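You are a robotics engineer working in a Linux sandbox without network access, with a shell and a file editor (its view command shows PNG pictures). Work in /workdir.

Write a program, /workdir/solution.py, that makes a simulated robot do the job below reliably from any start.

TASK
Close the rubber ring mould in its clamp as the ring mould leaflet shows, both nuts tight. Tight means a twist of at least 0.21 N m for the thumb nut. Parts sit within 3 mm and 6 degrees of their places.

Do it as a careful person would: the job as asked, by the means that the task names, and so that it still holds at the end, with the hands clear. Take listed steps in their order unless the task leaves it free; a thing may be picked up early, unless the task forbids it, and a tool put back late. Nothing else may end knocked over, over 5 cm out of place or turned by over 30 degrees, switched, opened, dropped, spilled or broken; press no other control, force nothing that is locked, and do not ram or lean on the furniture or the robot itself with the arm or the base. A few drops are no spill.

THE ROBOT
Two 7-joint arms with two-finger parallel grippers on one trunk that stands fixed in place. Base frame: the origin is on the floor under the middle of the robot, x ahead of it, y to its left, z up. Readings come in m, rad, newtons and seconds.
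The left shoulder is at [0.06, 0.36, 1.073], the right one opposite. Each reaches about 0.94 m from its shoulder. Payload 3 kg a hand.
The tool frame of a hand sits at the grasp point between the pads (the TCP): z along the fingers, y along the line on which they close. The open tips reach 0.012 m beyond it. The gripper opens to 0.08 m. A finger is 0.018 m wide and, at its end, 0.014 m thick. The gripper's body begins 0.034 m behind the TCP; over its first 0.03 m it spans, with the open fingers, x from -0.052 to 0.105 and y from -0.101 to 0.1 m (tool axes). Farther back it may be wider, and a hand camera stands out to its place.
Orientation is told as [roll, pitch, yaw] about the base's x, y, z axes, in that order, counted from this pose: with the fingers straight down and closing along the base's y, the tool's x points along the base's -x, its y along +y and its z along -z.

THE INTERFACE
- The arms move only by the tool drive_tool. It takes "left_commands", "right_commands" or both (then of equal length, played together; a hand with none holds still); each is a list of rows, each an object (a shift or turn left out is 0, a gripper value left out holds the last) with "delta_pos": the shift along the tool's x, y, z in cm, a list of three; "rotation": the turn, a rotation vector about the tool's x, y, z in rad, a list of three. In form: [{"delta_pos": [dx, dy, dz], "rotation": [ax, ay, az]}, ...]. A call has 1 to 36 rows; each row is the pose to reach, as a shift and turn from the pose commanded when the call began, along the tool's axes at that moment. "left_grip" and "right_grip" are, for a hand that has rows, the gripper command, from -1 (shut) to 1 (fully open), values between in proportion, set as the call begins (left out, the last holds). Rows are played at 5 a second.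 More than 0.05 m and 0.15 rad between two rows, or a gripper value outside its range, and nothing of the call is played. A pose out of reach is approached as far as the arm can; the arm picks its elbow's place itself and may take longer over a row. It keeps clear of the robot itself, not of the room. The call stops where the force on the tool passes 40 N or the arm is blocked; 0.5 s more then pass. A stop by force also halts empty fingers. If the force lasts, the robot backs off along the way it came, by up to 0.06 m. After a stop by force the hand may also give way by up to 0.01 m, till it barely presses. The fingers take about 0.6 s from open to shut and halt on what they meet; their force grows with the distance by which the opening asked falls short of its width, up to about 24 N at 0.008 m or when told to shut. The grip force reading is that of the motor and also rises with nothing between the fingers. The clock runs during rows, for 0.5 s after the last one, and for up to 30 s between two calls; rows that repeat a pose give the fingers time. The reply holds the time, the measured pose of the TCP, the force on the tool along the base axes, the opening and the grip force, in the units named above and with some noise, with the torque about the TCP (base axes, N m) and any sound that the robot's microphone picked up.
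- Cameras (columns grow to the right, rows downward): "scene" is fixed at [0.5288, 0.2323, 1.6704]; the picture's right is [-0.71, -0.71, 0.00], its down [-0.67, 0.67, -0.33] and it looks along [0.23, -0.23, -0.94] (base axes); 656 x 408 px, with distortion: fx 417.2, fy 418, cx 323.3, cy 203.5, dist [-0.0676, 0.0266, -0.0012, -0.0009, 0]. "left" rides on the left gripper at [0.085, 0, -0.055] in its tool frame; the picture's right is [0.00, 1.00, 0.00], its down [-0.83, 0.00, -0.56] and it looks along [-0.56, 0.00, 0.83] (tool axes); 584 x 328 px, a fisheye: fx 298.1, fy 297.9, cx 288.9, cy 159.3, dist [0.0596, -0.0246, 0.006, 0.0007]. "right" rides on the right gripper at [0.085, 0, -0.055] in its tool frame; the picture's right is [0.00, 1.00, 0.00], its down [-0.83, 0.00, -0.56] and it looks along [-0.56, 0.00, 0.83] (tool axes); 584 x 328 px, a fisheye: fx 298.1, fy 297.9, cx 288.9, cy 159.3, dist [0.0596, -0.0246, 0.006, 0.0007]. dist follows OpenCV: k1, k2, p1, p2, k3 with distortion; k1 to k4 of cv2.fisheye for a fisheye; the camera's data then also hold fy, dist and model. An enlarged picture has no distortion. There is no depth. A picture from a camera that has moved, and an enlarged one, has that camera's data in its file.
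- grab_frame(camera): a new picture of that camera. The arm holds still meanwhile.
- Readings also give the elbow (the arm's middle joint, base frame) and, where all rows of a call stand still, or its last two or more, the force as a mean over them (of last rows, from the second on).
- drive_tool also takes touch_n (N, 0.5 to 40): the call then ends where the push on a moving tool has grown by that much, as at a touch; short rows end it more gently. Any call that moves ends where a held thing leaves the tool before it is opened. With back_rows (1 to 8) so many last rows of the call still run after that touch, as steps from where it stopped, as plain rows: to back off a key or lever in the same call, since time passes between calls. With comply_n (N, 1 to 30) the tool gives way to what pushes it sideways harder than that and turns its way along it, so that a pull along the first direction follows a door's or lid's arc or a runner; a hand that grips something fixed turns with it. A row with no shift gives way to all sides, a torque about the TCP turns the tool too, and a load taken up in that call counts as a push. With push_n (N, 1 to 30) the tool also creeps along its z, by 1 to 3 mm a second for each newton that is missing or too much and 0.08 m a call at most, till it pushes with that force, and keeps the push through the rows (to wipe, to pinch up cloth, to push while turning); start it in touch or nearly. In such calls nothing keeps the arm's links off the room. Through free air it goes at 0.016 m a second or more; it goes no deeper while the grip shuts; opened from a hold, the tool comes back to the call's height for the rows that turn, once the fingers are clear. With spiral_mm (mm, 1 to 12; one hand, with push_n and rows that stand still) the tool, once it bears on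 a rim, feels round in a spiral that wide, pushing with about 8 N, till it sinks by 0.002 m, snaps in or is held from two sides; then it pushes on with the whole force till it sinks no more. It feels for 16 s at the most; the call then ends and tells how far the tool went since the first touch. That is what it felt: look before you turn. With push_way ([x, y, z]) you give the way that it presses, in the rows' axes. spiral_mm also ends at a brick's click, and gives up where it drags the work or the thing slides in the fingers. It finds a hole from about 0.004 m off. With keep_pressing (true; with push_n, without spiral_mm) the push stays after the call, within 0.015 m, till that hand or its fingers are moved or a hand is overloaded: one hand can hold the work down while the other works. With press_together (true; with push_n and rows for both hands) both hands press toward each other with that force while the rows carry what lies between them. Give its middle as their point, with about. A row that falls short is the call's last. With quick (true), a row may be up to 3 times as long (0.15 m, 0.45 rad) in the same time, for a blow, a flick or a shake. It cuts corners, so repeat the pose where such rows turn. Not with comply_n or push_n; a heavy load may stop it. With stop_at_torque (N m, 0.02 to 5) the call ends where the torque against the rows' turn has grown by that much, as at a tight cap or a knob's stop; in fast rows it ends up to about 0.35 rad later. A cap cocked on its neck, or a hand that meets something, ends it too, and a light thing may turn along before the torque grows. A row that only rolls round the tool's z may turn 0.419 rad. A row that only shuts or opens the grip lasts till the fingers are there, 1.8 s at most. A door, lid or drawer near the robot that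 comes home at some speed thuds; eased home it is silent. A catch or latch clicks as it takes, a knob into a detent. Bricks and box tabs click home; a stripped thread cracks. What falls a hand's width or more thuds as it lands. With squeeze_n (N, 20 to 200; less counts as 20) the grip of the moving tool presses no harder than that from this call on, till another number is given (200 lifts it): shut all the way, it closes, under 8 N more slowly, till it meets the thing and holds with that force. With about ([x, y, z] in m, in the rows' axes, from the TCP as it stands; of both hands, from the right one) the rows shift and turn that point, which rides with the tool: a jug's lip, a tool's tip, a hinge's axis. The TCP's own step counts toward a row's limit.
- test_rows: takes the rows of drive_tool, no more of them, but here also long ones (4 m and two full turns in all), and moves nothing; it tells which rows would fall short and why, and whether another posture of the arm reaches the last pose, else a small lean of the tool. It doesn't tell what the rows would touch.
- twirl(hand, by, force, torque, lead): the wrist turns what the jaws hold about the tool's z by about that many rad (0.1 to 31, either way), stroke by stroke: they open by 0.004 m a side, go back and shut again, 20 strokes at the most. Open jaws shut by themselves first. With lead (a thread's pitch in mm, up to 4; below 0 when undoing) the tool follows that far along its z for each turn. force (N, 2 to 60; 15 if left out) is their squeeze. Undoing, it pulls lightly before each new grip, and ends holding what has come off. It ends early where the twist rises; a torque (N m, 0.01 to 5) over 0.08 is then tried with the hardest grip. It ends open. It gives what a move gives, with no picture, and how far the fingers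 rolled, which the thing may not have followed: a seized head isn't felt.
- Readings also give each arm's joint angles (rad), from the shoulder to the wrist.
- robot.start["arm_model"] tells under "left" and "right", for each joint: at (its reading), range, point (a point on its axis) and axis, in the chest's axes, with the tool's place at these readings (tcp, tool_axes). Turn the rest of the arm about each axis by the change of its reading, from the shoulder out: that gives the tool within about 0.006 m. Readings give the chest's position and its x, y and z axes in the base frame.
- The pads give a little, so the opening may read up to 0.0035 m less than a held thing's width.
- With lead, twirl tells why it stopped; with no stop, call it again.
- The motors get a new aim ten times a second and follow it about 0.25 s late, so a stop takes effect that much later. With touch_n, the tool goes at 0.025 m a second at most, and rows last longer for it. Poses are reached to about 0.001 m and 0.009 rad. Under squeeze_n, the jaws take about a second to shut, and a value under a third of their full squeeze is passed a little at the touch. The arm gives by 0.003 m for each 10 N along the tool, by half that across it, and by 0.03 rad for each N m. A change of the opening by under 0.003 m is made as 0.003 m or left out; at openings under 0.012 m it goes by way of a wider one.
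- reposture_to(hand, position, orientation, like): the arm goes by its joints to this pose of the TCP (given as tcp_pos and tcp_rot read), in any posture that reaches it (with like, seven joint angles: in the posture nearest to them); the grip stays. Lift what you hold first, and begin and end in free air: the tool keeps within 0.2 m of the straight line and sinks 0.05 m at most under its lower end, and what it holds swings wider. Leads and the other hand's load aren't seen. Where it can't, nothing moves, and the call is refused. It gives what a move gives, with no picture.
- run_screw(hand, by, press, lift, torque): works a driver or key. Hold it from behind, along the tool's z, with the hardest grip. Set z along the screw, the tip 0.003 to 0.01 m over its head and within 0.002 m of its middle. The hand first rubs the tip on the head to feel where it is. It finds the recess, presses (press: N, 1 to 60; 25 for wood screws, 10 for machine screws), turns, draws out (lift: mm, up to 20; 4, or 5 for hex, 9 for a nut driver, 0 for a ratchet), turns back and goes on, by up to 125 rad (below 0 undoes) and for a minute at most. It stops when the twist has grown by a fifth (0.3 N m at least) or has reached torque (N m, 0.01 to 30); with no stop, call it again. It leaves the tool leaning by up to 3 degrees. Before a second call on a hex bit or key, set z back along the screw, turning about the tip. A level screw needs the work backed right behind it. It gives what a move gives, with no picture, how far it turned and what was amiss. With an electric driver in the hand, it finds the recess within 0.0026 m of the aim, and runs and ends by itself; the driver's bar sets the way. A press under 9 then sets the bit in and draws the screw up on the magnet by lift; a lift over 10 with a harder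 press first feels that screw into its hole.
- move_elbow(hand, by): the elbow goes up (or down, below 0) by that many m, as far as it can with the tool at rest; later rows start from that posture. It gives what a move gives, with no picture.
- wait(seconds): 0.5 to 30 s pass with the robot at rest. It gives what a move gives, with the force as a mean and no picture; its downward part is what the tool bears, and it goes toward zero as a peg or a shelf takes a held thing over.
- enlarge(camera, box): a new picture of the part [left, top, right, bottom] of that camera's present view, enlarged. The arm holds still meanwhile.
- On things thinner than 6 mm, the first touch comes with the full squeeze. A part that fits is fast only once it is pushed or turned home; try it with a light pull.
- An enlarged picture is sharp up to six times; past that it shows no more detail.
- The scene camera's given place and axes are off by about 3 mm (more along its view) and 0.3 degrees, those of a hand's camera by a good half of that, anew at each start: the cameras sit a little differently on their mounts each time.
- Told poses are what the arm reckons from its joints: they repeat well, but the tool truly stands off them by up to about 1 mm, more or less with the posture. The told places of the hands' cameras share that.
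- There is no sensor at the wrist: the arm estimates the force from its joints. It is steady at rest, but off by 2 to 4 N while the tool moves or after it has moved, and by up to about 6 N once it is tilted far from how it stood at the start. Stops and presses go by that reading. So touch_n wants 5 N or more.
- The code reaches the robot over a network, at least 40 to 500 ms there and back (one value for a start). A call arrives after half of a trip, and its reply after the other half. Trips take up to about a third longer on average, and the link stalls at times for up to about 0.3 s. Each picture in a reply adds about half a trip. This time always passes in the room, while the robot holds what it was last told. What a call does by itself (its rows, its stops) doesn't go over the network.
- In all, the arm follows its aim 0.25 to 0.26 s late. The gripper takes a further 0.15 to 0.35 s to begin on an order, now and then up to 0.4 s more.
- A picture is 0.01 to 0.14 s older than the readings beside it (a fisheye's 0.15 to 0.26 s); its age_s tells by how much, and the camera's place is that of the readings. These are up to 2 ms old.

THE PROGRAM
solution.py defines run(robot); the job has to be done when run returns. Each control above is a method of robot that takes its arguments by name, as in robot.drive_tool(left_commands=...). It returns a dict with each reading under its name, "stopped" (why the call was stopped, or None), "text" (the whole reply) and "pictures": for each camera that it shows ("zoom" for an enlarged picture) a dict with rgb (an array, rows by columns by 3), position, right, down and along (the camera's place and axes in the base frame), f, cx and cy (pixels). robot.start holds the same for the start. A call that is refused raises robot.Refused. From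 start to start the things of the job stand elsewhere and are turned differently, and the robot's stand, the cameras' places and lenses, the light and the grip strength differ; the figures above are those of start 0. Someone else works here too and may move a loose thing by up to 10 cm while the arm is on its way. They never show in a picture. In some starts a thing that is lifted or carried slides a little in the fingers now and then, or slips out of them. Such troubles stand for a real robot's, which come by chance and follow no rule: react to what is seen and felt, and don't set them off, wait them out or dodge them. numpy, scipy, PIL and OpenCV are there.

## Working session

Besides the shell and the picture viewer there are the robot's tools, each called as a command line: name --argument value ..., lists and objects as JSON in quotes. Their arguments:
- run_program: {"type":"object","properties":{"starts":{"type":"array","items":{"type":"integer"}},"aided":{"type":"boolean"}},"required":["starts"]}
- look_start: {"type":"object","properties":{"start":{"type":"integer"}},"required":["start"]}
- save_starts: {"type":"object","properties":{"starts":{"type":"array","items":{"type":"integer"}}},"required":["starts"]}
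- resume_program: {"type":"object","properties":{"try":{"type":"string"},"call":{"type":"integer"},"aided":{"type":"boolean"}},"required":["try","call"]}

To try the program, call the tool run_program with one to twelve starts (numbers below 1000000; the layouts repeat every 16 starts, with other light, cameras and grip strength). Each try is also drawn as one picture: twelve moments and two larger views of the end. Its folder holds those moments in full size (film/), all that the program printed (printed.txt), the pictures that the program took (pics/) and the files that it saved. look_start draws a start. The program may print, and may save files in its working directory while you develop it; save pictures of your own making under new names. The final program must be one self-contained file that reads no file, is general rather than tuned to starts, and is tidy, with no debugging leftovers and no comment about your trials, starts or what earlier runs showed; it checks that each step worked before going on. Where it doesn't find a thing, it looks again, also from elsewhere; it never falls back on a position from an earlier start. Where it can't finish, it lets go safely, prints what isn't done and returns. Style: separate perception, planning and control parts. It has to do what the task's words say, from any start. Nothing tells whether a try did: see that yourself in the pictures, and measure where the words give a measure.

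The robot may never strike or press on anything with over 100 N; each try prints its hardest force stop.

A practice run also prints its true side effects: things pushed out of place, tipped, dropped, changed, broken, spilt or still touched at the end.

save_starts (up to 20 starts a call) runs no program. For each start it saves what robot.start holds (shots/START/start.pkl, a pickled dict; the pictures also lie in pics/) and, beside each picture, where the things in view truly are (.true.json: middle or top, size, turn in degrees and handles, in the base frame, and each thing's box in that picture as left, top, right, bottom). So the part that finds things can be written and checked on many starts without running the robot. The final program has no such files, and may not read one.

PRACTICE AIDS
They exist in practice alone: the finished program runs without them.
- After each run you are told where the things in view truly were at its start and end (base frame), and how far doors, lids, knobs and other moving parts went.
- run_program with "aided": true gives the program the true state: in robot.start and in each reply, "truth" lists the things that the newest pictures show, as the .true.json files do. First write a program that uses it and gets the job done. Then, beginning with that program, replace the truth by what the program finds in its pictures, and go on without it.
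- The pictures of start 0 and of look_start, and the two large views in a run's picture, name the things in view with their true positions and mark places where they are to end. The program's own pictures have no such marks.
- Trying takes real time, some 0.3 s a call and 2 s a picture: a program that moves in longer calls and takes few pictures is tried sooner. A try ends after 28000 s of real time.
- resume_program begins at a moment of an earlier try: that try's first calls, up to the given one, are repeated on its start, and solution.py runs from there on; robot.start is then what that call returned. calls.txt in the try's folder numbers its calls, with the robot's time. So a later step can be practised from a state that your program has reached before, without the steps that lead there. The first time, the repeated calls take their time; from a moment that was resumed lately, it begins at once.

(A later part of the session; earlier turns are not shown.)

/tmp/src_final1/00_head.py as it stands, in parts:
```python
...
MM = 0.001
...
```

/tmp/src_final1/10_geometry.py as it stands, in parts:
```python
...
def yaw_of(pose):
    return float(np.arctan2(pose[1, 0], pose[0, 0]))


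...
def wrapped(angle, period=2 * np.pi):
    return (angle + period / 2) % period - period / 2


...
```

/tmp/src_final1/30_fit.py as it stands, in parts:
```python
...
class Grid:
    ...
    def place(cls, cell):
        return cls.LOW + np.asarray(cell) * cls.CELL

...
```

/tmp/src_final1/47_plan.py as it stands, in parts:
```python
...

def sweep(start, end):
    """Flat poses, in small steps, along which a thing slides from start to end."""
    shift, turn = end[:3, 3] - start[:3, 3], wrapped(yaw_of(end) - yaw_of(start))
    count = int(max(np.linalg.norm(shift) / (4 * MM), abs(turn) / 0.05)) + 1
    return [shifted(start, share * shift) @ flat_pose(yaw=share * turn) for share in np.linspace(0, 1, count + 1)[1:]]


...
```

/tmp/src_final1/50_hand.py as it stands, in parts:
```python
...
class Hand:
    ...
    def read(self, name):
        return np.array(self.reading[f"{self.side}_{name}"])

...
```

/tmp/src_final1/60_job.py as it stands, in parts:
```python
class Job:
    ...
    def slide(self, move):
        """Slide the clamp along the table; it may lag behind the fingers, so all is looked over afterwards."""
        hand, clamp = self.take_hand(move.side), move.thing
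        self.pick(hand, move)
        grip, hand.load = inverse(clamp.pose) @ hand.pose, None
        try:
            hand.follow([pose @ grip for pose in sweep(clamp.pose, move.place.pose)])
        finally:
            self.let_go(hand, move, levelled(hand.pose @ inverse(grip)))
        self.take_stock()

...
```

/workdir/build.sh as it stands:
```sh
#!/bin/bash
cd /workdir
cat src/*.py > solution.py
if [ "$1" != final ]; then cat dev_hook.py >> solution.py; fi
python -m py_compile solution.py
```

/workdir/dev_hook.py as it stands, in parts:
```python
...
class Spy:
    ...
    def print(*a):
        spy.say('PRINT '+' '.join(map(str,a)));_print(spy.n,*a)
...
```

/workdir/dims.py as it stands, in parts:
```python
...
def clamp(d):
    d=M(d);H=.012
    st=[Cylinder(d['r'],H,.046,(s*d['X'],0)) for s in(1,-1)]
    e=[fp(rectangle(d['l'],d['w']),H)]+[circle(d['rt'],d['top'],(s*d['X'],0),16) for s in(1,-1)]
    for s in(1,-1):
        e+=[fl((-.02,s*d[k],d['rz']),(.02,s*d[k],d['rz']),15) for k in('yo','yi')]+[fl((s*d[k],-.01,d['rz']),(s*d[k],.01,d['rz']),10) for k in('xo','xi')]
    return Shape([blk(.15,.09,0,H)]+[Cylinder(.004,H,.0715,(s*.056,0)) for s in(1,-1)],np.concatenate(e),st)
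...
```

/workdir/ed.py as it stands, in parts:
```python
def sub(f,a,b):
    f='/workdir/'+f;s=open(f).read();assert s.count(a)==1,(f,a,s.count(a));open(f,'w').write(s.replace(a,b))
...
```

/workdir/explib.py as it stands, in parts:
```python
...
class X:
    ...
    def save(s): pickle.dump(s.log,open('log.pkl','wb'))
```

```bash
cd /workdir && ./build.sh final; grep -n -A16 " slide" runs/044_start102/log.txt | grep -v "fit " | cut -c1-260 | head -60; echo ----; grep -A14 " slide" runs/051_start150/log.txt | grep -v "fit "| cut -c1-260
```

```text
33: 39   110 slide 
34- 40   119   drive_tool l n=20 {'left_grip': 1.0} p=[ 379.7  500.2 1073.2] F=[-0.2 -0.3 -0.3] Mz=0.07 w=80.0/0 j3=-0.77 j7=0.11 ez=1.32 | 
35- 41   122   reposture_to l n=0 {'hand': 'left', 'position': [0.3799, 0.5, 1.0731], 'orientation': [0.0, 0.0, 0.0], 'like': [-0.41, -0.5, 0.0, 2.5, 0.0, 1.1, -0.41]} p=[ 379.9  499.9 1072.9] F=[ 0.9 -0.1  0.3] Mz=0.10 w=80.0/0 j3=0.11 j7=-0.47 ez=1.38 | 
36- 42   127   drive_tool r n=20 {'right_grip': 0.75} p=[748.8 -19.3 849.1] F=[ 1.   1.5 -1.4] Mz=0.02 w=69.9/0 j3=0.39 j7=0.33 ez=1.17 | 
38- 44   130   drive_tool r n=9 {} p=[750.4 -21.9 777.2] F=[ 2.9  1.3 -0.7] Mz=0.10 w=69.9/0 j3=0.39 j7=0.34 ez=1.13 | 
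39- 45   132   drive_tool r n=4 {'touch_n': 7.0} p=[750.8 -22.1 765.2] F=[ 2.5  2.2 -1.1] Mz=0.10 w=69.9/0 j3=0.39 j7=0.34 ez=1.12 | 
40- 46   134   drive_tool r n=1 {'right_grip': -1.0} p=[750.8 -22.2 765.3] F=[ 2.7  2.  -0.9] Mz=0.14 w=61.9/26 j3=0.39 j7=0.34 ez=1.12 | 
41- 47   138   drive_tool r n=16 {} p=[718.6 -57.7 765.3] F=[-1.   1.6 -0.3] Mz=0.42 w=49.2/24 j3=0.32 j7=0.75 ez=1.18 | stopped in row 14 (right hand): the held thing left the tool; the commanded pose is now the measured one
42- 47   138 let_go 
43- 48   139   drive_tool r n=1 {'right_grip': 0.75} p=[718.7 -57.6 765.4] F=[ 0.8  1.9 -0.7] Mz=0.05 w=70.2/0 j3=0.32 j7=0.76 ez=1.18 | 
44- 49   142   drive_tool r n=8 {} p=[718.6 -57.4 810.8] F=[ 2.8  1.5 -0.5] Mz=0.02 w=70.2/0 j3=0.33 j7=0.75 ez=1.21 | 
45- 49   142 PRINT Set back: the right hand met something on its way.
46- 50   143   drive_tool r n=1 {'right_grip': 0.95} p=[718.6 -57.5 810.6] F=[ 2.7  1.5 -0.5] Mz=0.02 w=78.2/0 j3=0.33 j7=0.75 ez=1.21 | 
47- 51   146   drive_tool r n=7 {} p=[718.8 -57.5 844. ] F=[ 0.4  3.2 -0.5] Mz=0.09 w=78.2/0 j3=0.35 j7=0.74 ez=1.22 | 
48- 52   150   drive_tool r n=19 {'right_grip': 1.0} p=[ 378.5 -499.7 1072.6] F=[ 0.1  2.4 -2. ] Mz=0.06 w=78.2/0 j3=0.04 j7=-0.43 ez=1.38 | 
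49- 53   154   drive_tool r n=13 {'right_grip': 1.0} p=[ 517.2 -159.8 1087.8] F=[ 1.1  1.6 -0.8] Mz=0.05 w=78.2/0 j3=0.52 j7=0.37 ez=1.38 | 
--
55: 61   168 slide 
56- 62   182   drive_tool l n=16 {'left_grip': 1.0} p=[ 379.5  500.3 1072.9] F=[ 1.  -0.5 -0.6] Mz=-0.04 w=80.0/0 j3=0.13 j7=-0.49 ez=1.38 | 
57- 63   186   drive_tool r n=19 {'right_grip': 0.75} p=[741.4 -67.1 845.4] F=[ 0.8 -0.2 -1.7] Mz=0.03 w=70.2/0 j3=0.39 j7=0.43 ez=1.20 | 
59- 65   190   drive_tool r n=9 {} p=[741.2 -63.6 777.1] F=[2.  0.6 1.3] Mz=0.18 w=70.2/0 j3=0.35 j7=0.43 ez=1.17 | 
60- 66   191   drive_tool r n=4 {'touch_n': 7.0} p=[740.7 -64.2 764.9] F=[ 1.   0.8 -0.7] Mz=0.04 w=70.2/0 j3=0.35 j7=0.42 ez=1.16 | 
61- 67   193   drive_tool r n=1 {'right_grip': -1.0} p=[740.7 -64.2 765. ] F=[ 1.   0.8 -0.5] Mz=0.01 w=61.9/25 j3=0.35 j7=0.43 ez=1.16 | 
62- 68   196   drive_tool r n=20 {} p=[735.3 -46.7 764.3] F=[0.3 0.4 0.9] Mz=0.25 w=63.5/26 j3=0.29 j7=0.75 ez=1.16 | stopped in row 9 (right hand): the force on the tool passed its limit at 40 N (the readings are from after the stop); the commanded pose is no
63- 68   196 let_go 
64- 69   198   drive_tool r n=1 {'right_grip': 0.75} p=[735.5 -47.1 764.3] F=[1.1 0.  0.1] Mz=0.02 w=70.4/0 j3=0.29 j7=0.76 ez=1.16 | 
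65- 70   200   drive_tool r n=8 {} p=[735.3 -47.2 809.6] F=[ 0.6  1.7 -1.2] Mz=0.06 w=70.4/0 j3=0.30 j7=0.76 ez=1.19 | 
66- 70   200 PRINT Set back: the right hand met something on its way.
67- 71   202   drive_tool r n=1 {'right_grip': 0.96} p=[735.3 -47.2 809.5] F=[ 0.7  1.6 -1.2] Mz=0.05 w=78.4/0 j3=0.30 j7=0.76 ez=1.19 | 
68- 72   204   drive_tool r n=7 {} p=[735.8 -47.3 844.3] F=[ 0.7  1.5 -1.1] Mz=0.02 w=78.4/0 j3=0.31 j7=0.75 ez=1.20 | 
69- 73   209   drive_tool r n=19 {'right_grip': 1.0} p=[ 379.3 -499.4 1074. ] F=[-0.7  0.7 -2.2] Mz=0.16 w=78.4/0 j3=-0.00 j7=-0.41 ez=1.38 | 
70- 74   212   drive_tool r n=13 {'right_grip': 1.0} p=[ 516.9 -159.6 1085.5] F=[ 1.4  0.1 -0.1] Mz=0.11 w=78.4/0 j3=0.47 j7=0.36 ez=1.37 | 
71- 76   215   drive_tool r n=9 {'right_grip': 1.0} p=[ 695.  -159.9 1081.1] F=[-0.5  0.7 -1. ] Mz=0.07 w=78.4/0 j3=0.44 j7=0.40 ez=1.28 | 
--
76: 82   227 slide 
77- 83   239   drive_tool l n=16 {'left_grip': 1.0} p=[ 378.   498.  1072.5] F=[ 0.6  0.5 -0.8] Mz=-0.11 w=80.0/0 j3=0.17 j7=-0.50 ez=1.38 | 
78- 84   244   drive_tool r n=19 {'right_grip': 0.75} p=[736.3 -48.3 845.6] F=[ 0.3  0.8 -1.5] Mz=0.10 w=70.4/0 j3=0.36 j7=0.68 ez=1.20 | 
80- 86   247   drive_tool r n=9 {} p=[735.9 -46.8 776.8] F=[2.  1.4 0.7] Mz=0.14 w=70.4/0 j3=0.33 j7=0.69 ez=1.16 | 
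81- 87   249   drive_tool r n=4 {'touch_n': 7.0} p=[734.6 -46.6 764.9] F=[1.4 1.3 0.2] Mz=0.05 w=70.4/0 j3=0.32 j7=0.69 ez=1.16 | 
82- 88   251   drive_tool r n=1 {'right_grip': -1.0} p=[734.7 -46.6 765.2] F=[1.5 1.3 0.4] Mz=0.08 w=61.9/26 j3=0.32 j7=0.69 ez=1.16 | 
83- 89   254   drive_tool r n=13 {} p=[706.4 -15.8 764.4] F=[ 4.5 -4.6 -0.6] Mz=0.52 w=63.3/26 j3=0.24 j7=1.16 ez=1.17 | 
84- 89   254 let_go 
85- 90   256   drive_tool r n=1 {'right_grip': 0.75} p=[706.2 -15.6 764.4] F=[ 1.8  0.7 -0.7] Mz=0.05 w=69.9/0 j3=0.24 j7=1.16 ez=1.17 | 
86- 91   258   drive_tool r n=8 {} p=[705.1 -13.2 810.5] F=[-0.2  0.7  0.2] Mz=0.07 w=69.9/0 j3=0.25 j7=1.16 ez=1.20 | 
87- 92   260   drive_tool r n=1 {'right_grip': 0.95} p=[705.1 -13.2 810.4] F=[-0.2  0.7  0.1] Mz=0.06 w=78.0/0 j3=0.25 j7=1.16 ez=1.20 | 
88- 93   262   drive_tool r n=7 {} p=[705.4 -13.5 844.1] F=[ 2.7  2.  -0.8] Mz=-0.01 w=78.0/0 j3=0.26 j7=1.15 ez=1.22 | 
89- 94   267   drive_tool r n=19 {'right_grip': 1.0} p=[ 378.8 -500.4 1072.4] F=[ 1.1  0.7 -0.9] Mz=0.17 w=78.0/0 j3=-0.08 j7=-0.37 ez=1.38 | 
90- 95   270   drive_tool r n=13 {'right_grip': 1.0} p=[ 517.1 -159.6 1087.2] F=[ 1.4  1.6 -0.5] Mz=0.09 w=78.0/0 j3=0.38 j7=0.36 ez=1.38 | 
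91- 97   274   drive_tool r n=9 {'right_grip': 1.0} p=[ 695.  -161.  1081.3] F=[0.8 1.2 1.1] Mz=0.05 w=78.0/0 j3=0.32 j7=0.36 ez=1.28 | 
92- 99   278   drive_tool r n=16 {'right_grip': 1.0} p=[ 379.3 -498.1 1072.3] F=[-0.4  0.3 -0.5] Mz=0.05 w=78.0/0 j3=-0.04 j7=-0.39 ez=1.38 | 
----
 38    90 slide 
 39    97   drive_tool l n=20 {'left_grip': 1.0} p=[ 380.1  499.6 1073. ] F=[ 0.6 -1.3 -0.7] Mz=-0.02 w=80.1/0 j3=-0.78 j7=0.12 ez=1.32 | 
 40   100   reposture_to l n=0 {'hand': 'left', 'position': [0.38, 0.4999, 1.0729], 'orientation': [0.0, 0.0, 0.0], 'like': [-0.41, -0.5, 0.0, 2.5, 0.0, 1.1, -0.41]} p=[ 379.7  499.5 1072.9] F=[0. 1. 1.] Mz=0.01 w=80.1/0 j3=0.11 j7=-0.48 ez=1.38 | 
 41   104   drive_tool r n=20 {'right_grip': 0.75} p=[748.6 -22.  845.7] F=[-2.2  0.5 -0.7] Mz=0.00 w=70.0/0 j3=0.41 j7=0.34 ez=1.17 | 
 43   107   drive_tool r n=9 {} p=[750.5 -21.8 777. ] F=[-0.3  0.6  0.8] Mz=-0.01 w=70.0/0 j3=0.38 j7=0.34 ez=1.13 | 
 44   108   drive_tool r n=4 {'touch_n': 7.0} p=[750.7 -21.8 766. ] F=[-0.1  1.3  1.6] Mz=0.10 w=70.0/0 j3=0.37 j7=0.34 ez=1.12 | 
 45   110   drive_tool r n=1 {'right_grip': -1.0} p=[750.6 -21.6 766. ] F=[0.4 0.3 1. ] Mz=0.06 w=61.9/42 j3=0.38 j7=0.34 ez=1.12 | 
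 46   115   drive_tool r n=19 {} p=[721.9 -83.  764.5] F=[1.8 5.8 0.3] Mz=0.06 w=61.9/43 j3=0.46 j7=-0.06 ez=1.18 | 
 46   115 let_go 
 47   116   drive_tool r n=1 {'right_grip': 0.75} p=[721.9 -83.  764.5] F=[0.1 1.6 0.3] Mz=-0.05 w=69.7/0 j3=0.46 j7=-0.06 ez=1.18 | 
 48   118   drive_tool r n=8 {} p=[722.  -85.7 810.3] F=[-0.4 -0.1  0.8] Mz=-0.26 w=69.7/0 j3=0.49 j7=-0.08 ez=1.20 | 
 49   120   drive_tool r n=1 {'right_grip': 0.94} p=[722.  -85.6 810.3] F=[-0.5  0.   0.8] Mz=-0.26 w=77.8/0 j3=0.49 j7=-0.08 ez=1.20 | 
 50   122   drive_tool r n=7 {} p=[722.1 -86.6 844.9] F=[-0.6  0.8  0.4] Mz=-0.11 w=77.8/0 j3=0.51 j7=-0.09 ez=1.22 | 
 51   126   drive_tool r n=18 {'right_grip': 1.0} p=[ 379.8 -498.9 1073. ] F=[-0.1  1.2 -0.2] Mz=-0.06 w=77.8/0 j3=0.24 j7=-0.55 ez=1.37 | 
```

```bash
cd /workdir && cat > /tmp/sl.py <<'E'
import glob,re
for f in sorted(glob.glob('runs/04[1-9]_*/log.txt')):
    L=open(f).read().split('\n')
    for i,l in enumerate(L):
        if re.match(r'\s*\d+\s+\d+ slide',l):
            d=[x for x in L[i+1:i+25] if 'drive_tool' in x]
            k=next((j for j,x in enumerate(d) if "_grip': -1" in x),None)
            if k is None: continue
            print(f.split('/')[1]); 
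            for x in d[k:k+2]: print('   ',re.sub(r' +',' ',x)[:200])
E
python /tmp/sl.py
```

```text
041_start95
     40 97 drive_tool r n=1 {'right_grip': -1.0} p=[793.7 -67.2 765.5] F=[-2.5 -1.1 -0.1] Mz=0.04 w=61.9/42 j3=0.34 j7=-0.42 ez=1.08 | 
     41 101 drive_tool r n=20 {} p=[770.6 -55.5 763.9] F=[ 1.2 -5. -1.9] Mz=-0.57 w=65.5/42 j3=0.49 j7=-1.18 ez=1.11 | 
041_start95
     62 152 drive_tool r n=1 {'right_grip': -1.0} p=[768.8 -45.8 765.4] F=[-1.3 -1.5 0.1] Mz=-0.04 w=61.9/42 j3=0.37 j7=-0.95 ez=1.11 | 
     63 154 drive_tool r n=6 {} p=[755.4 -46.6 765.3] F=[ 6. -4.3 -1. ] Mz=-0.09 w=61.9/42 j3=0.37 j7=-0.92 ez=1.13 | 
041_start96
     40 101 drive_tool r n=1 {'right_grip': -1.0} p=[755.8 2.7 766. ] F=[ 0. -0.4 0.9] Mz=0.19 w=61.9/35 j3=0.29 j7=0.65 ez=1.10 | 
     41 107 drive_tool r n=28 {} p=[708.8 -83.9 764.5] F=[ 0.3 5.4 -0.3] Mz=0.22 w=61.9/36 j3=0.33 j7=0.65 ez=1.19 | 
041_start96
    259 552 drive_tool r n=1 {'right_grip': -1.0} p=[736.7 -89.3 765.6] F=[ 0.6 -1.8 0.1] Mz=0.24 w=61.9/36 j3=0.50 j7=-2.45 ez=1.16 | 
    260 558 drive_tool r n=29 {} p=[635.6 -90.5 766.1] F=[ 8.5 -1.7 0.8] Mz=0.01 w=61.9/36 j3=0.53 j7=-2.27 ez=1.23 | 
041_start97
     42 130 drive_tool r n=1 {'right_grip': -1.0} p=[654.7 27.3 764.9] F=[0.5 0.7 3.6] Mz=0.09 w=61.9/41 j3=0.32 j7=0.69 ez=1.19 | 
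     43 132 drive_tool r n=6 {} p=[641.6 25.9 764.4] F=[7.3 0.8 2.2] Mz=0.10 w=61.9/42 j3=0.31 j7=0.71 ez=1.20 | 
044_start101
     39 105 drive_tool r n=1 {'right_grip': -1.0} p=[735. -29.3 766.8] F=[-3.6 -2.2 0.9] Mz=0.03 w=62.0/28 j3=0.32 j7=0.89 ez=1.15 | 
     40 109 drive_tool r n=18 {} p=[675.3 -29.7 765.9] F=[ 5.4 -0.7 -0.2] Mz=0.17 w=62.0/28 j3=0.34 j7=0.98 ez=1.20 | 
044_start102
     46 134 drive_tool r n=1 {'right_grip': -1.0} p=[750.8 -22.2 765.3] F=[ 2.7 2. -0.9] Mz=0.14 w=61.9/26 j3=0.39 j7=0.34 ez=1.12 | 
     47 138 drive_tool r n=16 {} p=[718.6 -57.7 765.3] F=[-1. 1.6 -0.3] Mz=0.42 w=49.2/24 j3=0.32 j7=0.75 ez=1.18 | stopped in row 14 (right hand): the held thing left the tool; the commanded pose is now 
044_start102
     67 193 drive_tool r n=1 {'right_grip': -1.0} p=[740.7 -64.2 765. ] F=[ 1. 0.8 -0.5] Mz=0.01 w=61.9/25 j3=0.35 j7=0.43 ez=1.16 | 
     68 196 drive_tool r n=20 {} p=[735.3 -46.7 764.3] F=[0.3 0.4 0.9] Mz=0.25 w=63.5/26 j3=0.29 j7=0.75 ez=1.16 | stopped in row 9 (right hand): the force on the tool passed its limit at 40 N (the readin
044_start102
     88 251 drive_tool r n=1 {'right_grip': -1.0} p=[734.7 -46.6 765.2] F=[1.5 1.3 0.4] Mz=0.08 w=61.9/26 j3=0.32 j7=0.69 ez=1.16 | 
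     89 254 drive_tool r n=13 {} p=[706.4 -15.8 764.4] F=[ 4.5 -4.6 -0.6] Mz=0.52 w=63.3/26 j3=0.24 j7=1.16 ez=1.17 | 
044_start103
     73 195 drive_tool r n=1 {'right_grip': -1.0} p=[679.2 18. 765.8] F=[ 0.2 -0.7 -1.2] Mz=0.03 w=61.8/39 j3=0.44 j7=0.54 ez=1.17 | 
     74 197 drive_tool r n=6 {} p=[667.3 17.2 765.4] F=[ 7.5 -2. -0.5] Mz=-0.25 w=61.8/39 j3=0.44 j7=0.56 ez=1.18 | 
045_start111
     41 106 drive_tool r n=1 {'right_grip': -1.0} p=[795.8 -67.5 765.6] F=[-1.2 0.1 1.5] Mz=-0.01 w=61.7/42 j3=0.62 j7=-0.36 ez=1.06 | 
     42 110 drive_tool r n=16 {} p=[755.2 -99.7 764.7] F=[5.2 4.5 1.6] Mz=-0.36 w=63.5/42 j3=0.71 j7=-0.64 ez=1.13 | 
045_start111
     63 166 drive_tool r n=1 {'right_grip': -1.0} p=[758.7 -87.8 765.6] F=[-5.6 -0.9 3.5] Mz=0.52 w=61.7/42 j3=0.39 j7=-0.61 ez=1.15 | 
     64 169 drive_tool r n=11 {} p=[762.8 -89.3 765.1] F=[-1.7 -0.4 1.8] Mz=-0.49 w=63.2/42 j3=0.45 j7=-1.02 ez=1.14 | 
045_start112
     43 109 drive_tool r n=1 {'right_grip': -1.0} p=[755.4 2.7 766.3] F=[ 0. -0.3 -1.2] Mz=0.03 w=61.7/44 j3=0.37 j7=0.68 ez=1.09 | 
     44 115 drive_tool r n=28 {} p=[709.7 -85.3 764.6] F=[ 0.3 6.3 -1.1] Mz=0.22 w=61.7/44 j3=0.40 j7=0.70 ez=1.19 | 
045_start113
     44 126 drive_tool r n=1 {'right_grip': -1.0} p=[655.7 27.1 766.6] F=[3.9 2.3 0.3] Mz=0.35 w=61.9/34 j3=0.44 j7=0.76 ez=1.19 | 
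     45 128 drive_tool r n=7 {} p=[641.7 24.6 765.8] F=[9.1 0.4 1. ] Mz=0.12 w=61.9/34 j3=0.43 j7=0.79 ez=1.20 | 
048_start117
     40 104 drive_tool r n=1 {'right_grip': -1.0} p=[735.3 -29.3 766. ] F=[-0.7 0.9 0.2] Mz=0.11 w=61.9/39 j3=0.58 j7=1.00 ez=1.13 | 
     41 108 drive_tool r n=17 {} p=[677.5 -28.6 764.5] F=[ 7.6 -1.7 0.4] Mz=-0.12 w=61.9/38 j3=0.60 j7=1.13 ez=1.18 | 
048_start118
     42 109 drive_tool r n=1 {'right_grip': -1.0} p=[749.8 -21.9 766.2] F=[3.8 1.8 1. ] Mz=0.01 w=61.7/34 j3=0.38 j7=0.33 ez=1.12 | 
     43 114 drive_tool r n=20 {} p=[717.6 -85.1 764.2] F=[ 2. 4.4 -2.1] Mz=0.06 w=61.7/34 j3=0.44 j7=-0.07 ez=1.18 | 
048_start119
     44 115 drive_tool r n=1 {'right_grip': -1.0} p=[679.9 18.1 766.9] F=[ 1.9 -1.4 3.9] Mz=0.07 w=61.9/27 j3=0.41 j7=0.51 ez=1.17 | 
     45 117 drive_tool r n=8 {} p=[665.7 28.4 765.1] F=[ 7.3 -8.5 2.6] Mz=-0.15 w=61.9/28 j3=0.40 j7=0.55 ez=1.18 | 
048_start65
     45 122 drive_tool r n=1 {'right_grip': -1.0} p=[654.7 28. 765.5] F=[-2.3 2. -1.3] Mz=-0.04 w=61.7/32 j3=0.44 j7=0.76 ez=1.19 | 
     46 124 drive_tool r n=6 {} p=[642. 24.8 765.2] F=[5.9 0. 0. ] Mz=-0.20 w=61.7/32 j3=0.44 j7=0.78 ez=1.20 | 
049_start127
     40 95 drive_tool r n=1 {'right_grip': -1.0} p=[795. -68.2 765.3] F=[-0.9 -1. -0.2] Mz=-0.03 w=61.9/24 j3=0.37 j7=-0.41 ez=1.08 | 
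     41 100 drive_tool r n=21 {} p=[771.3 -46.1 764.7] F=[-0.7 -7.3 0.6] Mz=-0.43 w=68.6/24 j3=0.47 j7=-1.19 ez=1.10 | 
049_start127
     64 153 drive_tool r n=1 {'right_grip': -1.0} p=[767.4 -33.9 765.8] F=[-1.6 -2.5 0.3] Mz=-0.06 w=61.9/23 j3=0.37 j7=-0.82 ez=1.11 | 
     65 156 drive_tool r n=12 {} p=[771. -35.5 765.3] F=[-1.6 -3.9 1.4] Mz=-0.65 w=67.1/24 j3=0.42 j7=-1.25 ez=1.10 | 
049_start128
     40 98 drive_tool r n=1 {'right_grip': -1.0} p=[755. 2.6 765.3] F=[1.5 1.3 0. ] Mz=-0.08 w=61.9/25 j3=0.28 j7=0.65 ez=1.10 | 
     41 104 drive_tool r n=28 {} p=[708.7 -83.5 764.4] F=[3.5 5.8 2. ] Mz=0.24 w=62.4/25 j3=0.31 j7=0.65 ez=1.19 | 
049_start128
    212 429 drive_tool r n=1 {'right_grip': -1.0} p=[739.8 -87.9 766. ] F=[ 0.9 -3.7 0.3] Mz=0.01 w=61.9/25 j3=0.78 j7=-2.37 ez=1.13 | 
    213 433 drive_tool r n=19 {} p=[684. -61.6 766.3] F=[12.8 -5.8 -1. ] Mz=-0.01 w=61.9/25 j3=0.80 j7=-2.21 ez=1.16 | 
```

```bash
cd /workdir && cat > solution.py <<'E'
import numpy as np
from PIL import Image
def run(robot):
    print(robot.start['text'][:1500])
    r=robot.grab_frame(camera='right')
    print([ (t['name'],t['centre'],t['yaw'],t['tilt']) for t in r.get('truth',[]) if 'card' not in t['name']])
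    Image.fromarray(np.uint8(r['pictures']['right']['rgb'])).save('r.png')
    r=robot.enlarge(camera='right',box=[130,0,458,328])
    Image.fromarray(np.uint8(r['pictures']['zoom']['rgb'])).save('z.png')
E
```

```text
(no output)
```

resume_program --try "050_start150" --call 46 --aided true

```text
start 150: the program ran to its end; ended at 115 s after 2 calls; force stops 0; side effects: mould clamp is still touched; picture: runs/052_start150/film.png
truly, at the start (base frame, m): mould clamp middle [0.759, -0.02, 0.776], turned -164.0 degrees; yellow mould half middle [0.795, -0.171, 0.748], turned -78.0 degrees; pink mould half middle [0.602, -0.073, 0.748], turned 81.0 degrees; pressure plate middle [0.513, -0.064, 0.744], turned 102.0 degrees; slim brass core middle [0.578, 0.089, 0.751], turned 96.0 degrees; stout brass core middle [0.642, 0.057, 0.751], turned 145.0 degrees; brass sprue bush middle [0.87, 0.13, 0.757], turned -90.0 degrees; thumb nut middle [0.711, -0.238, 0.747], turned -47.0 degrees; thumb nut middle [0.545, -0.212, 0.747], turned -30.0 degrees; black case middle [0.63, 0.26, 0.749], turned -94.0 degrees; orange case middle [0.72, 0.255, 0.749], turned -82.0 degrees; white card box right front ear middle [0.583, 0.342, 0.741], turned to -0.0 degrees (shut 90.0, open 0.0); bush block middle [0.77, 0.09, 0.75], turned -90.0 degrees; white card box right side middle [0.668, 0.342, 0.741], turned to 0.0 degrees (shut 90.0, open 0.0); white card box right back ear middle [0.751, 0.342, 0.741], turned to 0.0 degrees (shut 90.0, open 0.0)
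truly, at the end (base frame, m): mould clamp middle [0.742, -0.06, 0.776], turned -176.0 degrees; yellow mould half middle [0.795, -0.171, 0.748], turned -78.0 degrees; pink mould half middle [0.602, -0.073, 0.748], turned 81.0 degrees; pressure plate middle [0.513, -0.064, 0.744], turned 102.0 degrees; slim brass core middle [0.578, 0.089, 0.751], turned 96.0 degrees; stout brass core middle [0.642, 0.057, 0.751], turned 145.0 degrees; brass sprue bush middle [0.87, 0.13, 0.757], turned -90.0 degrees; thumb nut middle [0.711, -0.238, 0.747], turned -47.0 degrees; thumb nut middle [0.545, -0.212, 0.747], turned -30.0 degrees; bush block middle [0.77, 0.09, 0.75], turned -90.0 degrees; ring mould leaflet middle [1.027, -0.025, 0.873], turned -100.0 degrees; orange case middle [0.72, 0.255, 0.749], turned -82.0 degrees; black case middle [0.63, 0.26, 0.749], turned -94.0 degrees; white card box inner wall middle [0.536, 0.45, 0.741], turned to 0.0 degrees (shut 90.0, open 0.0); white card box wall top middle [0.56, 0.45, 0.741], turned to -0.0 degrees (shut 90.0, open 0.0); white card box left front ear middle [0.583, 0.558, 0.741], turned to -0.0 degrees (shut 90.0, open 0.0)
truly, parts that move: white card box right front ear turns from 90 (shut) to 0 (open) degrees: -0 at the start, -0 to -0 on the way, -0 at the end; white card box right side turns from 90 (shut) to 0 (open) degrees: 0 at the start, 0 to 0 on the way, 0 at the end; white card box right back ear turns from 90 (shut) to 0 (open) degrees: 0 at the start, 0 to 0 on the way, 0 at the end; white card box inner wall turns from 90 (shut) to 0 (open) degrees: 0 at the start, 0 to 0 on the way, 0 at the end; white card box wall top turns from 90 (shut) to 0 (open) degrees: -0 at the start, -0 to -0 on the way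, -0 at the end; white card box front wall turns from 90 (shut) to 0 (open) degrees: -0 at the start, -0 to -0 on the way, -0 at the end; white card box left front ear turns from 90 (shut) to 0 (open) degrees: -0 at the start, -0 to -0 on the way, -0 at the end; white card box right lid wing turns from 90 (shut) to 0 (open) degrees: 0 at the start, 0 to 0 on the way, 0 at the end
time: 114.3
left_tcp_pos: [0.3799, 0.5001, 1.073]
left_tcp_rot: [0.002, -0.002, -0.004]
left_contact_force: [0.0, 1.2, 0.5]
left_mean force: [0.03, 1.27, 0.52]
left_moment: [-0.15, 0.03, 0.04]
left_gripper_width: 0.0801
left_grip_force: 0.1
left_joint angles: [-0.524, -0.635, 0.103, 2.663, 0.068, 1.11, -0.475]
left_elbow: [-0.0409, 0.2921, 1.3759]
right_tcp_pos: [0.7189, -0.0598, 0.7646]
right_tcp_rot: [0.002, 0.007, -0.148]
right_contact_force: [0.5, 9.5, 1.5]
right_mean force: [0.51, 9.3, 1.53]
right_moment: [-0.44, 0.21, 0.16]
right_gripper_width: 0.0638
right_grip_force: 41.7
right_joint angles: [0.176, 1.002, 0.325, 1.377, -0.367, 0.826, 0.761]
right_elbow: [0.3589, -0.28, 1.177]
right joints allow a turn about the tool's z of: [1.745, -4.712]
chest position: [0.0001, -0.0, 1.0729]
chest axes: [[1.0, 0.0, -0.0001], [0.0, 1.0, -0.0001], [0.0001, 0.0001, 1.0]]
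[('mould clamp', [0.742, -0.06, 0.776], -176.0, 0), ('yellow mould half', [0.795, -0.171, 0.748], -78.0, 0), ('pink mould half', [0.602, -0.073, 0.748], 81.0, 0), ('pressure plate', [0.513, -0.064, 0.744], 102.0, 0), ('slim brass core', [0.578, 0.089, 0.751], 96.0, 0), ('stout brass core', [0.642, 0.057, 0.751], 145.0, 0), ('brass sprue bush', [0.87, 0.13, 0.757], -90.0, 0), ('thumb nut', [0.711, -0.238, 0.747], -47.0, 0), ('thumb nut', [0.545, -0.212, 0.747], -30.0, 0), ('bush block', [0.77, 0.09, 0.75], -90.0, 0), ('ring mould leaflet', [1.027, -0.025, 0.873], -100.0, 0), ('orange case', [0.72, 0.255, 0.749], -82.0, 0), ('black case', [0.63, 0.26, 0.749], -94.0, 0)]
```

```bash
cd /workdir && ./build.sh final && ls runs/052_start150 && python -c "
from PIL import Image
a=Image.open('runs/052_start150/r.png');b=Image.open('runs/052_start150/z.png');print(a.size,b.size)
b=b.resize((600,600));c=Image.new('RGB',(a.size[0]+600,600));c.paste(a,(0,0));c.paste(b,(a.size[0],0));c.save('v/a.png')"
```

```text
calls.txt
film
film.png
pics
printed.txt
r.png
solution.py
z.png
(584, 328) (584, 584)
```

View /workdir/v/a.png

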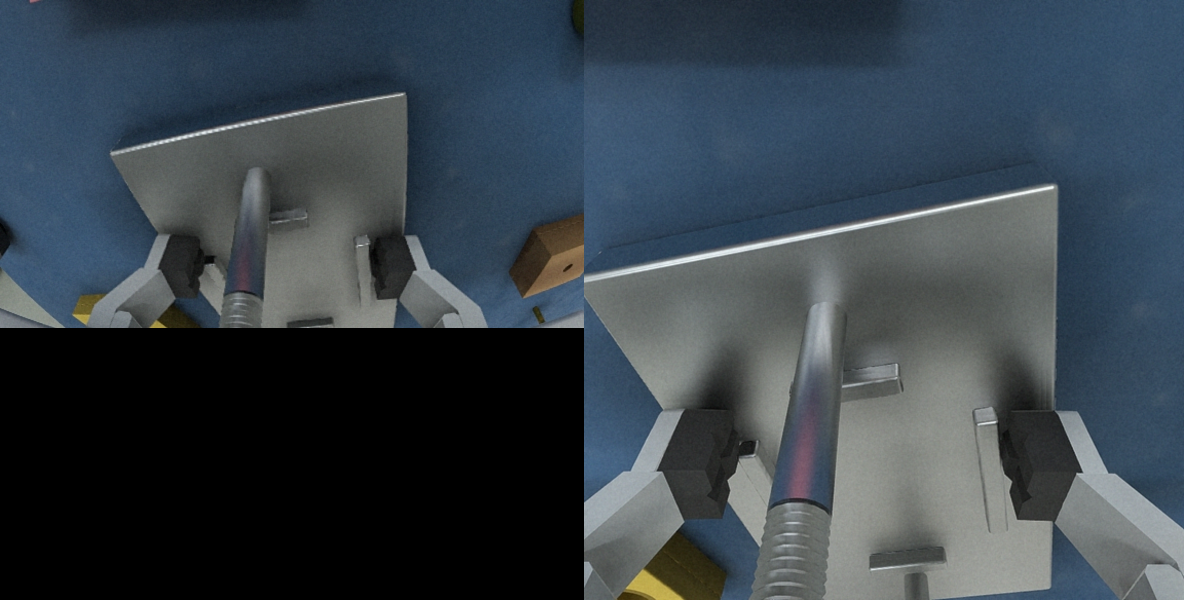

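```bash
cd /workdir && sed -n 60,135p runs/050_start150/calls.txt | tr '\n' ';' | sed 's/drive_tool/d/g;s/enlarge/E/g'; cp runs/052_start150/solution.py solution.py
```

```text
60 142.3 s d;61 142.4 s E;62 152.9 s d;63 157.3 s d;64 157.4 s E;65 159.8 s d;66 161.2 s d;67 162.9 s d;68 164.5 s d;69 165.9 s d;70 168.1 s d;71 169.3 s d;72 171.2 s d;73 175.6 s d;74 178.8 s d;75 178.9 s E;76 181.3 s d;77 181.4 s E;78 185.2 s d;79 188.4 s d;80 188.5 s E;81 190.9 s d;82 190.9 s E;83 201.2 s d;84 205.6 s d;85 205.7 s E;86 208.1 s d;87 209.4 s d;88 211.1 s d;89 212.7 s d;90 214.6 s d;91 216.9 s d;92 218.1 s d;93 220.1 s d;94 224.4 s d;95 227.6 s d;96 227.7 s E;97 230.2 s d;98 230.2 s E;99 234.1 s d;100 237.2 s d;101 237.3 s E;102 239.7 s d;103 239.8 s E;104 250.6 s d;105 255.0 s d;106 255.1 s E;107 257.5 s d;108 258.9 s d;109 260.5 s d;110 261.8 s d;111 263.0 s d;112 265.2 s d;113 266.4 s d;114 268.4 s d;115 272.8 s d;116 276.0 s d;117 276.1 s E;118 278.5 s d;119 278.6 s E;120 282.4 s d;121 285.6 s d;122 285.7 s E;123 288.1 s d;124 288.1 s E;125 296.5 s d;126 297.6 s reposture_to;127 301.7 s d;128 301.8 s E;129 304.4 s d;130 304.5 s E;131 306.5 s d;132 308.1 s d;133 309.8 s d;134 311.2 s d;135 317.2 s d;
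```

resume_program --try "050_start150" --call 68 --aided true

```text
start 150: the program ran to its end; ended at 165 s after 2 calls; force stops 1, the hardest at 40 N; side effects: mould clamp is still touched; picture: runs/053_start150/film.png
truly, at the start (base frame, m): mould clamp middle [0.759, -0.02, 0.776], turned -164.0 degrees; yellow mould half middle [0.795, -0.171, 0.748], turned -78.0 degrees; pink mould half middle [0.602, -0.073, 0.748], turned 81.0 degrees; pressure plate middle [0.513, -0.064, 0.744], turned 102.0 degrees; slim brass core middle [0.578, 0.089, 0.751], turned 96.0 degrees; stout brass core middle [0.642, 0.057, 0.751], turned 145.0 degrees; brass sprue bush middle [0.87, 0.13, 0.757], turned -90.0 degrees; thumb nut middle [0.711, -0.238, 0.747], turned -47.0 degrees; thumb nut middle [0.545, -0.212, 0.747], turned -30.0 degrees; black case middle [0.63, 0.26, 0.749], turned -94.0 degrees; orange case middle [0.72, 0.255, 0.749], turned -82.0 degrees; white card box right front ear middle [0.583, 0.342, 0.741], turned to -0.0 degrees (shut 90.0, open 0.0); bush block middle [0.77, 0.09, 0.75], turned -90.0 degrees; white card box right side middle [0.668, 0.342, 0.741], turned to 0.0 degrees (shut 90.0, open 0.0); white card box right back ear middle [0.751, 0.342, 0.741], turned to 0.0 degrees (shut 90.0, open 0.0)
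truly, at the end (base frame, m): mould clamp middle [0.738, -0.06, 0.776], turned 175.0 degrees; yellow mould half middle [0.795, -0.171, 0.748], turned -78.0 degrees; pink mould half middle [0.602, -0.073, 0.748], turned 81.0 degrees; pressure plate middle [0.513, -0.064, 0.744], turned 102.0 degrees; slim brass core middle [0.578, 0.089, 0.751], turned 96.0 degrees; stout brass core middle [0.642, 0.057, 0.751], turned 145.0 degrees; brass sprue bush middle [0.87, 0.13, 0.757], turned -90.0 degrees; thumb nut middle [0.711, -0.238, 0.747], turned -47.0 degrees; thumb nut middle [0.545, -0.212, 0.747], turned -30.0 degrees; bush block middle [0.77, 0.09, 0.75], turned -90.0 degrees; ring mould leaflet middle [1.027, -0.025, 0.873], turned -100.0 degrees; orange case middle [0.72, 0.255, 0.749], turned -82.0 degrees; black case middle [0.63, 0.26, 0.749], turned -94.0 degrees; white card box inner wall middle [0.536, 0.45, 0.741], turned to 0.0 degrees (shut 90.0, open 0.0); white card box wall top middle [0.56, 0.45, 0.741], turned to -0.0 degrees (shut 90.0, open 0.0); white card box front wall middle [0.585, 0.45, 0.741], turned to -0.0 degrees (shut 90.0, open 0.0)
truly, parts that move: white card box right front ear turns from 90 (shut) to 0 (open) degrees: -0 at the start, -0 to -0 on the way, -0 at the end; white card box right side turns from 90 (shut) to 0 (open) degrees: 0 at the start, 0 to 0 on the way, 0 at the end; white card box right back ear turns from 90 (shut) to 0 (open) degrees: 0 at the start, 0 to 0 on the way, 0 at the end; white card box inner wall turns from 90 (shut) to 0 (open) degrees: 0 at the start, 0 to 0 on the way, 0 at the end; white card box wall top turns from 90 (shut) to 0 (open) degrees: -0 at the start, -0 to -0 on the way, -0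 at the end; white card box left front ear turns from 90 (shut) to 0 (open) degrees: -0 at the start, -0 to -0 on the way, -0 at the end; white card box front wall turns from 90 (shut) to 0 (open) degrees: -0 at the start, -0 to -0 on the way, -0 at the end; white card box right lid wing turns from 90 (shut) to 0 (open) degrees: 0 at the start, 0 to 0 on the way, 0 at the end
time: 164.5
left_tcp_pos: [0.3794, 0.4997, 1.0719]
left_tcp_rot: [-0.004, -0.002, 0.005]
left_contact_force: [0.9, -0.6, 0.9]
left_moment: [0.03, 0.17, 0.04]
left_gripper_width: 0.0801
left_grip_force: 0.0
left_joint angles: [-0.56, -0.637, 0.134, 2.663, 0.093, 1.112, -0.489]
left_elbow: [-0.037, 0.286, 1.3761]
right_tcp_pos: [0.7274, -0.0589, 0.7644]
right_tcp_rot: [0.002, 0.0, -0.126]
right_contact_force: [-1.1, 2.4, 0.9]
right_moment: [-0.25, 0.15, 0.09]
right_gripper_width: 0.0622
right_grip_force: 42.4
right_joint angles: [0.19, 1.023, 0.312, 1.335, -0.358, 0.838, 0.726]
right_elbow: [0.3601, -0.2768, 1.1709]
right joints allow a turn about the tool's z of: [1.745, -4.538]
chest position: [-0.0001, -0.0001, 1.0729]
chest axes: [[1.0, 0.0, 0.0], [0.0, 1.0, 0.0], [0.0, 0.0, 1.0]]
stops so far: 1, the hardest at 40 N
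stopped in row 6 (right hand): the force on the tool passed its limit at 40 N (the readings are from after the stop); the commanded pose is now the measured one
[('mould clamp', [0.738, -0.06, 0.776], 175.0, 0), ('yellow mould half', [0.795, -0.171, 0.748], -78.0, 0), ('pink mould half', [0.602, -0.073, 0.748], 81.0, 0), ('pressure plate', [0.513, -0.064, 0.744], 102.0, 0), ('slim brass core', [0.578, 0.089, 0.751], 96.0, 0), ('stout brass core', [0.642, 0.057, 0.751], 145.0, 0), ('brass sprue bush', [0.87, 0.13, 0.757], -90.0, 0), ('thumb nut', [0.711, -0.238, 0.747], -47.0, 0), ('thumb nut', [0.545, -0.212, 0.747], -30.0, 0), ('bush block', [0.77, 0.09, 0.75], -90.0, 0), ('ring mould leaflet', [1.027, -0.025, 0.873], -100.0, 0), ('orange case', [0.72, 0.255, 0.749], -82.0, 0), ('black case', [0.63, 0.26, 0.749], -94.0, 0)]
```

```bash
cd /workdir && cat > solution.py <<'E'
import numpy as np
def show(r):
    c=[(t['centre'],t['yaw'],t['tilt']) for t in r.get('truth',[]) if 'clamp' in t['name']]
    print(r['right_tcp_pos'],r['right_tcp_rot'],r['right_contact_force'],r['right_moment'],r['right_gripper_width'],r['stopped'],c)
def run(robot):
    show(robot.start)
    for k in range(9):
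        show(robot.drive_tool(right_commands=[{'delta_pos':[0.16,0,0],'rotation':[0,0,0.05]}]))
    for sg in (-1,1,-1,1):
        show(robot.drive_tool(right_commands=[{'delta_pos':[sg*0.16*k,0,0],'rotation':[0,0,sg*0.05*k]} for k in range(1,10)]))
    print('slow')
    for sg in (-1,1,-1,1):
        show(robot.drive_tool(right_commands=[{'delta_pos':[sg*0.16*k/3,0,0],'rotation':[0,0,sg*0.05*k/3]} for k in range(1,28)]))
    show(robot.grab_frame(camera='right')|{k:v for k,v in robot.wait(seconds=0.5).items() if k!='truth'})
E
```

```text
(no output)
```

resume_program --try "050_start150" --call 67 --aided true

```text
start 150: the program ran to its end; ended at 205 s after 19 calls; force stops 0; side effects: mould clamp is still touched; picture: runs/054_start150/film.png
truly, at the start (base frame, m): mould clamp middle [0.759, -0.02, 0.776], turned -164.0 degrees; yellow mould half middle [0.795, -0.171, 0.748], turned -78.0 degrees; pink mould half middle [0.602, -0.073, 0.748], turned 81.0 degrees; pressure plate middle [0.513, -0.064, 0.744], turned 102.0 degrees; slim brass core middle [0.578, 0.089, 0.751], turned 96.0 degrees; stout brass core middle [0.642, 0.057, 0.751], turned 145.0 degrees; brass sprue bush middle [0.87, 0.13, 0.757], turned -90.0 degrees; thumb nut middle [0.711, -0.238, 0.747], turned -47.0 degrees; thumb nut middle [0.545, -0.212, 0.747], turned -30.0 degrees; black case middle [0.63, 0.26, 0.749], turned -94.0 degrees; orange case middle [0.72, 0.255, 0.749], turned -82.0 degrees; white card box right front ear middle [0.583, 0.342, 0.741], turned to -0.0 degrees (shut 90.0, open 0.0); bush block middle [0.77, 0.09, 0.75], turned -90.0 degrees; white card box right side middle [0.668, 0.342, 0.741], turned to 0.0 degrees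 (shut 90.0, open 0.0); white card box right back ear middle [0.751, 0.342, 0.741], turned to 0.0 degrees (shut 90.0, open 0.0)
truly, at the end (base frame, m): mould clamp middle [0.724, -0.093, 0.776], turned 158.0 degrees; yellow mould half middle [0.795, -0.195, 0.748], turned -72.0 degrees; pink mould half middle [0.602, -0.073, 0.748], turned 81.0 degrees; pressure plate middle [0.513, -0.064, 0.744], turned 102.0 degrees; slim brass core middle [0.578, 0.089, 0.751], turned 96.0 degrees; stout brass core middle [0.642, 0.057, 0.751], turned 145.0 degrees; brass sprue bush middle [0.87, 0.13, 0.757], turned -90.0 degrees; thumb nut middle [0.711, -0.238, 0.747], turned -47.0 degrees; thumb nut middle [0.545, -0.212, 0.747], turned -30.0 degrees; bush block middle [0.77, 0.09, 0.75], turned -90.0 degrees; ring mould leaflet middle [1.027, -0.025, 0.873], turned -100.0 degrees; orange case middle [0.72, 0.255, 0.749], turned -82.0 degrees; black case middle [0.63, 0.26, 0.749], turned -94.0 degrees; white card box inner wall middle [0.536, 0.45, 0.741], turned to 0.0 degrees (shut 90.0, open 0.0); white card box wall top middle [0.56, 0.45, 0.741], turned to -0.0 degrees (shut 90.0, open 0.0); white card box front wall middle [0.585, 0.45, 0.741], turned to -0.0 degrees (shut 90.0, open 0.0)
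truly, parts that move: white card box right front ear turns from 90 (shut) to 0 (open) degrees: -0 at the start, -0 to -0 on the way, -0 at the end; white card box right side turns from 90 (shut) to 0 (open) degrees: 0 at the start, 0 to 0 on the way, 0 at the end; white card box right back ear turns from 90 (shut) to 0 (open) degrees: 0 at the start, 0 to 0 on the way, 0 at the end; white card box inner wall turns from 90 (shut) to 0 (open) degrees: 0 at the start, 0 to 0 on the way, 0 at the end; white card box wall top turns from 90 (shut) to 0 (open) degrees: -0 at the start, -0 to -0 on the way, -0 at the end; white card box left front ear turns from 90 (shut) to 0 (open) degrees: -0 at the start, -0 to -0 on the way, -0 at the end; white card box front wall turns from 90 (shut) to 0 (open) degrees: -0 at the start, -0 to -0 on the way, -0 at the end; white card box right lid wing turns from 90 (shut) to 0 (open) degrees: 0 at the start, 0 to 0 on the way, 0 at the end
[-0.1, -0.5, 0.6] [0.14, 0.18, 0.15] 0.0619 None [([0.743, -0.066, 0.776], -177.0, 0)]
[0.7321, -0.0654, 0.7652] [0.002, 0.002, 0.014] [1.7, 1.0, 0.2] [0.08, 0.15, 0.86] 0.0619 None [([0.742, -0.066, 0.776], -179.0, 0)]
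[0.7304, -0.0651, 0.7652] [0.004, 0.0, -0.043] [3.0, 2.3, 1.1] [0.13, 0.05, 0.48] 0.0622 None [([0.741, -0.066, 0.776], 179.0, 0)]
[0.7287, -0.0649, 0.7648] [0.003, 0.0, -0.091] [3.3, 1.5, 1.7] [-0.42, 0.07, 0.71] 0.0622 None [([0.739, -0.066, 0.776], 176.0, 0)]
[0.7273, -0.0647, 0.7648] [0.004, 0.0, -0.145] [3.1, 2.8, 2.2] [0.08, 0.04, 0.46] 0.0619 None [([0.738, -0.066, 0.776], 173.0, 0)]
[0.7253, -0.0645, 0.765] [0.005, -0.002, -0.188] [3.2, 1.0, 1.1] [0.17, 0.08, 0.61] 0.0619 None [([0.737, -0.067, 0.776], 170.0, 0)]
[0.724, -0.0638, 0.765] [0.003, -0.002, -0.248] [0.4, 1.8, -2.2] [0.37, -0.19, 0.37] 0.0619 None [([0.735, -0.067, 0.776], 167.0, 0)]
[0.7226, -0.064, 0.7651] [0.005, -0.002, -0.297] [1.8, -0.2, -2.8] [0.12, 0.08, 0.43] 0.0619 None [([0.734, -0.067, 0.776], 164.0, 0)]
[0.721, -0.0633, 0.7653] [0.003, -0.002, -0.346] [4.4, 1.5, -1.9] [-0.18, 0.39, 0.37] 0.0619 None [([0.733, -0.068, 0.776], 161.0, 0)]
[0.7193, -0.0629, 0.7652] [0.005, -0.002, -0.393] [2.5, 0.7, -2.2] [0.35, -0.21, 0.33] 0.0619 None [([0.731, -0.068, 0.776], 159.0, 0)]
[0.7321, -0.0689, 0.7649] [0.003, 0.002, 0.024] [-3.1, 1.3, -2.8] [-0.45, -0.1, -0.38] 0.0633 None [([0.741, -0.07, 0.776], 178.0, 0)]
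[0.7181, -0.0686, 0.7658] [0.003, -0.004, -0.391] [0.5, 2.0, -0.6] [0.19, -0.05, 0.43] 0.0633 None [([0.732, -0.073, 0.776], 162.0, 0)]
[0.7307, -0.0762, 0.7648] [0.004, 0.003, 0.026] [-2.5, 1.3, -2.8] [-0.44, 0.04, -0.5] 0.063 None [([0.74, -0.077, 0.776], 178.0, 0)]
[0.7169, -0.0751, 0.7654] [0.005, -0.002, -0.393] [2.7, 2.9, -2.0] [0.04, -0.12, 0.42] 0.063 None [([0.73, -0.08, 0.776], 162.0, 0)]
slow
[0.7288, -0.0815, 0.7654] [0.002, 0.003, 0.016] [-4.8, -0.4, 1.0] [-0.24, -0.01, -0.78] 0.0619 None [([0.739, -0.082, 0.776], 180.0, 0)]
[0.7159, -0.0816, 0.7655] [0.006, 0.0, -0.387] [-0.9, 2.7, 0.3] [0.39, -0.31, 0.69] 0.0619 None [([0.727, -0.086, 0.776], 158.0, 0)]
[0.7277, -0.0882, 0.7653] [0.003, 0.005, 0.016] [-3.6, 0.5, 1.4] [-0.33, 0.05, -0.7] 0.0619 None [([0.738, -0.089, 0.776], -180.0, 0)]
[0.7147, -0.0877, 0.7654] [0.003, 0.0, -0.391] [0.7, 1.2, 2.0] [0.13, -0.05, 0.56] 0.0619 None [([0.725, -0.092, 0.776], 158.0, 0)]
[0.7142, -0.0881, 0.7652] [0.005, -0.001, -0.399] [1.7, 1.7, 0.2] [-0.4, 0.37, 0.17] 0.0619 None [([0.725, -0.092, 0.776], 158.0, 0)]
```

```bash
cd /workdir && python - <<'E'
from ed import *
sub('src/47_plan.py','''def sweep(start, end):
    """Flat poses, in small steps, along which a thing slides from start to end."""
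    shift, turn = end[:3, 3] - start[:3, 3], wrapped(yaw_of(end) - yaw_of(start))
    count = int(max(np.linalg.norm(shift) / (4 * MM), abs(turn) / 0.05)) + 1
''','''def sweep(start, end, step=4 * MM, turn_step=0.05):
    """Flat poses, in small steps, along which a thing slides from start to end."""
    shift, turn = end[:3, 3] - start[:3, 3], wrapped(yaw_of(end) - yaw_of(start))
    count = int(max(np.linalg.norm(shift) / step, abs(turn) / turn_step)) + 1
''')
sub('src/60_job.py','''"""Slide the clamp along the table; it may lag''','''"""Slide the clamp slowly along the table; it may lag''')
sub('src/60_job.py','''sweep(clamp.pose, move.place.pose)])''','''sweep(clamp.pose, move.place.pose, 1.3 * MM, 0.015)])''')
E
diff -r /tmp/src_final1 src; ./build.sh; sed -i 's/^CAP=900/CAP=75/' solution.py
```

```text
diff -r /tmp/src_final1/47_plan.py src/47_plan.py
67c67
< def sweep(start, end):
---
> def sweep(start, end, step=4 * MM, turn_step=0.05):
70c70
<     count = int(max(np.linalg.norm(shift) / (4 * MM), abs(turn) / 0.05)) + 1
---
>     count = int(max(np.linalg.norm(shift) / step, abs(turn) / turn_step)) + 1
diff -r /tmp/src_final1/60_job.py src/60_job.py
310c310
<         """Slide the clamp along the table; it may lag behind the fingers, so all is looked over afterwards."""
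---
>         """Slide the clamp slowly along the table; it may lag behind the fingers, so all is looked over afterwards."""
315c315
<             hand.follow([pose @ grip for pose in sweep(clamp.pose, move.place.pose)])
---
>             hand.follow([pose @ grip for pose in sweep(clamp.pose, move.place.pose, 1.3 * MM, 0.015)])
```

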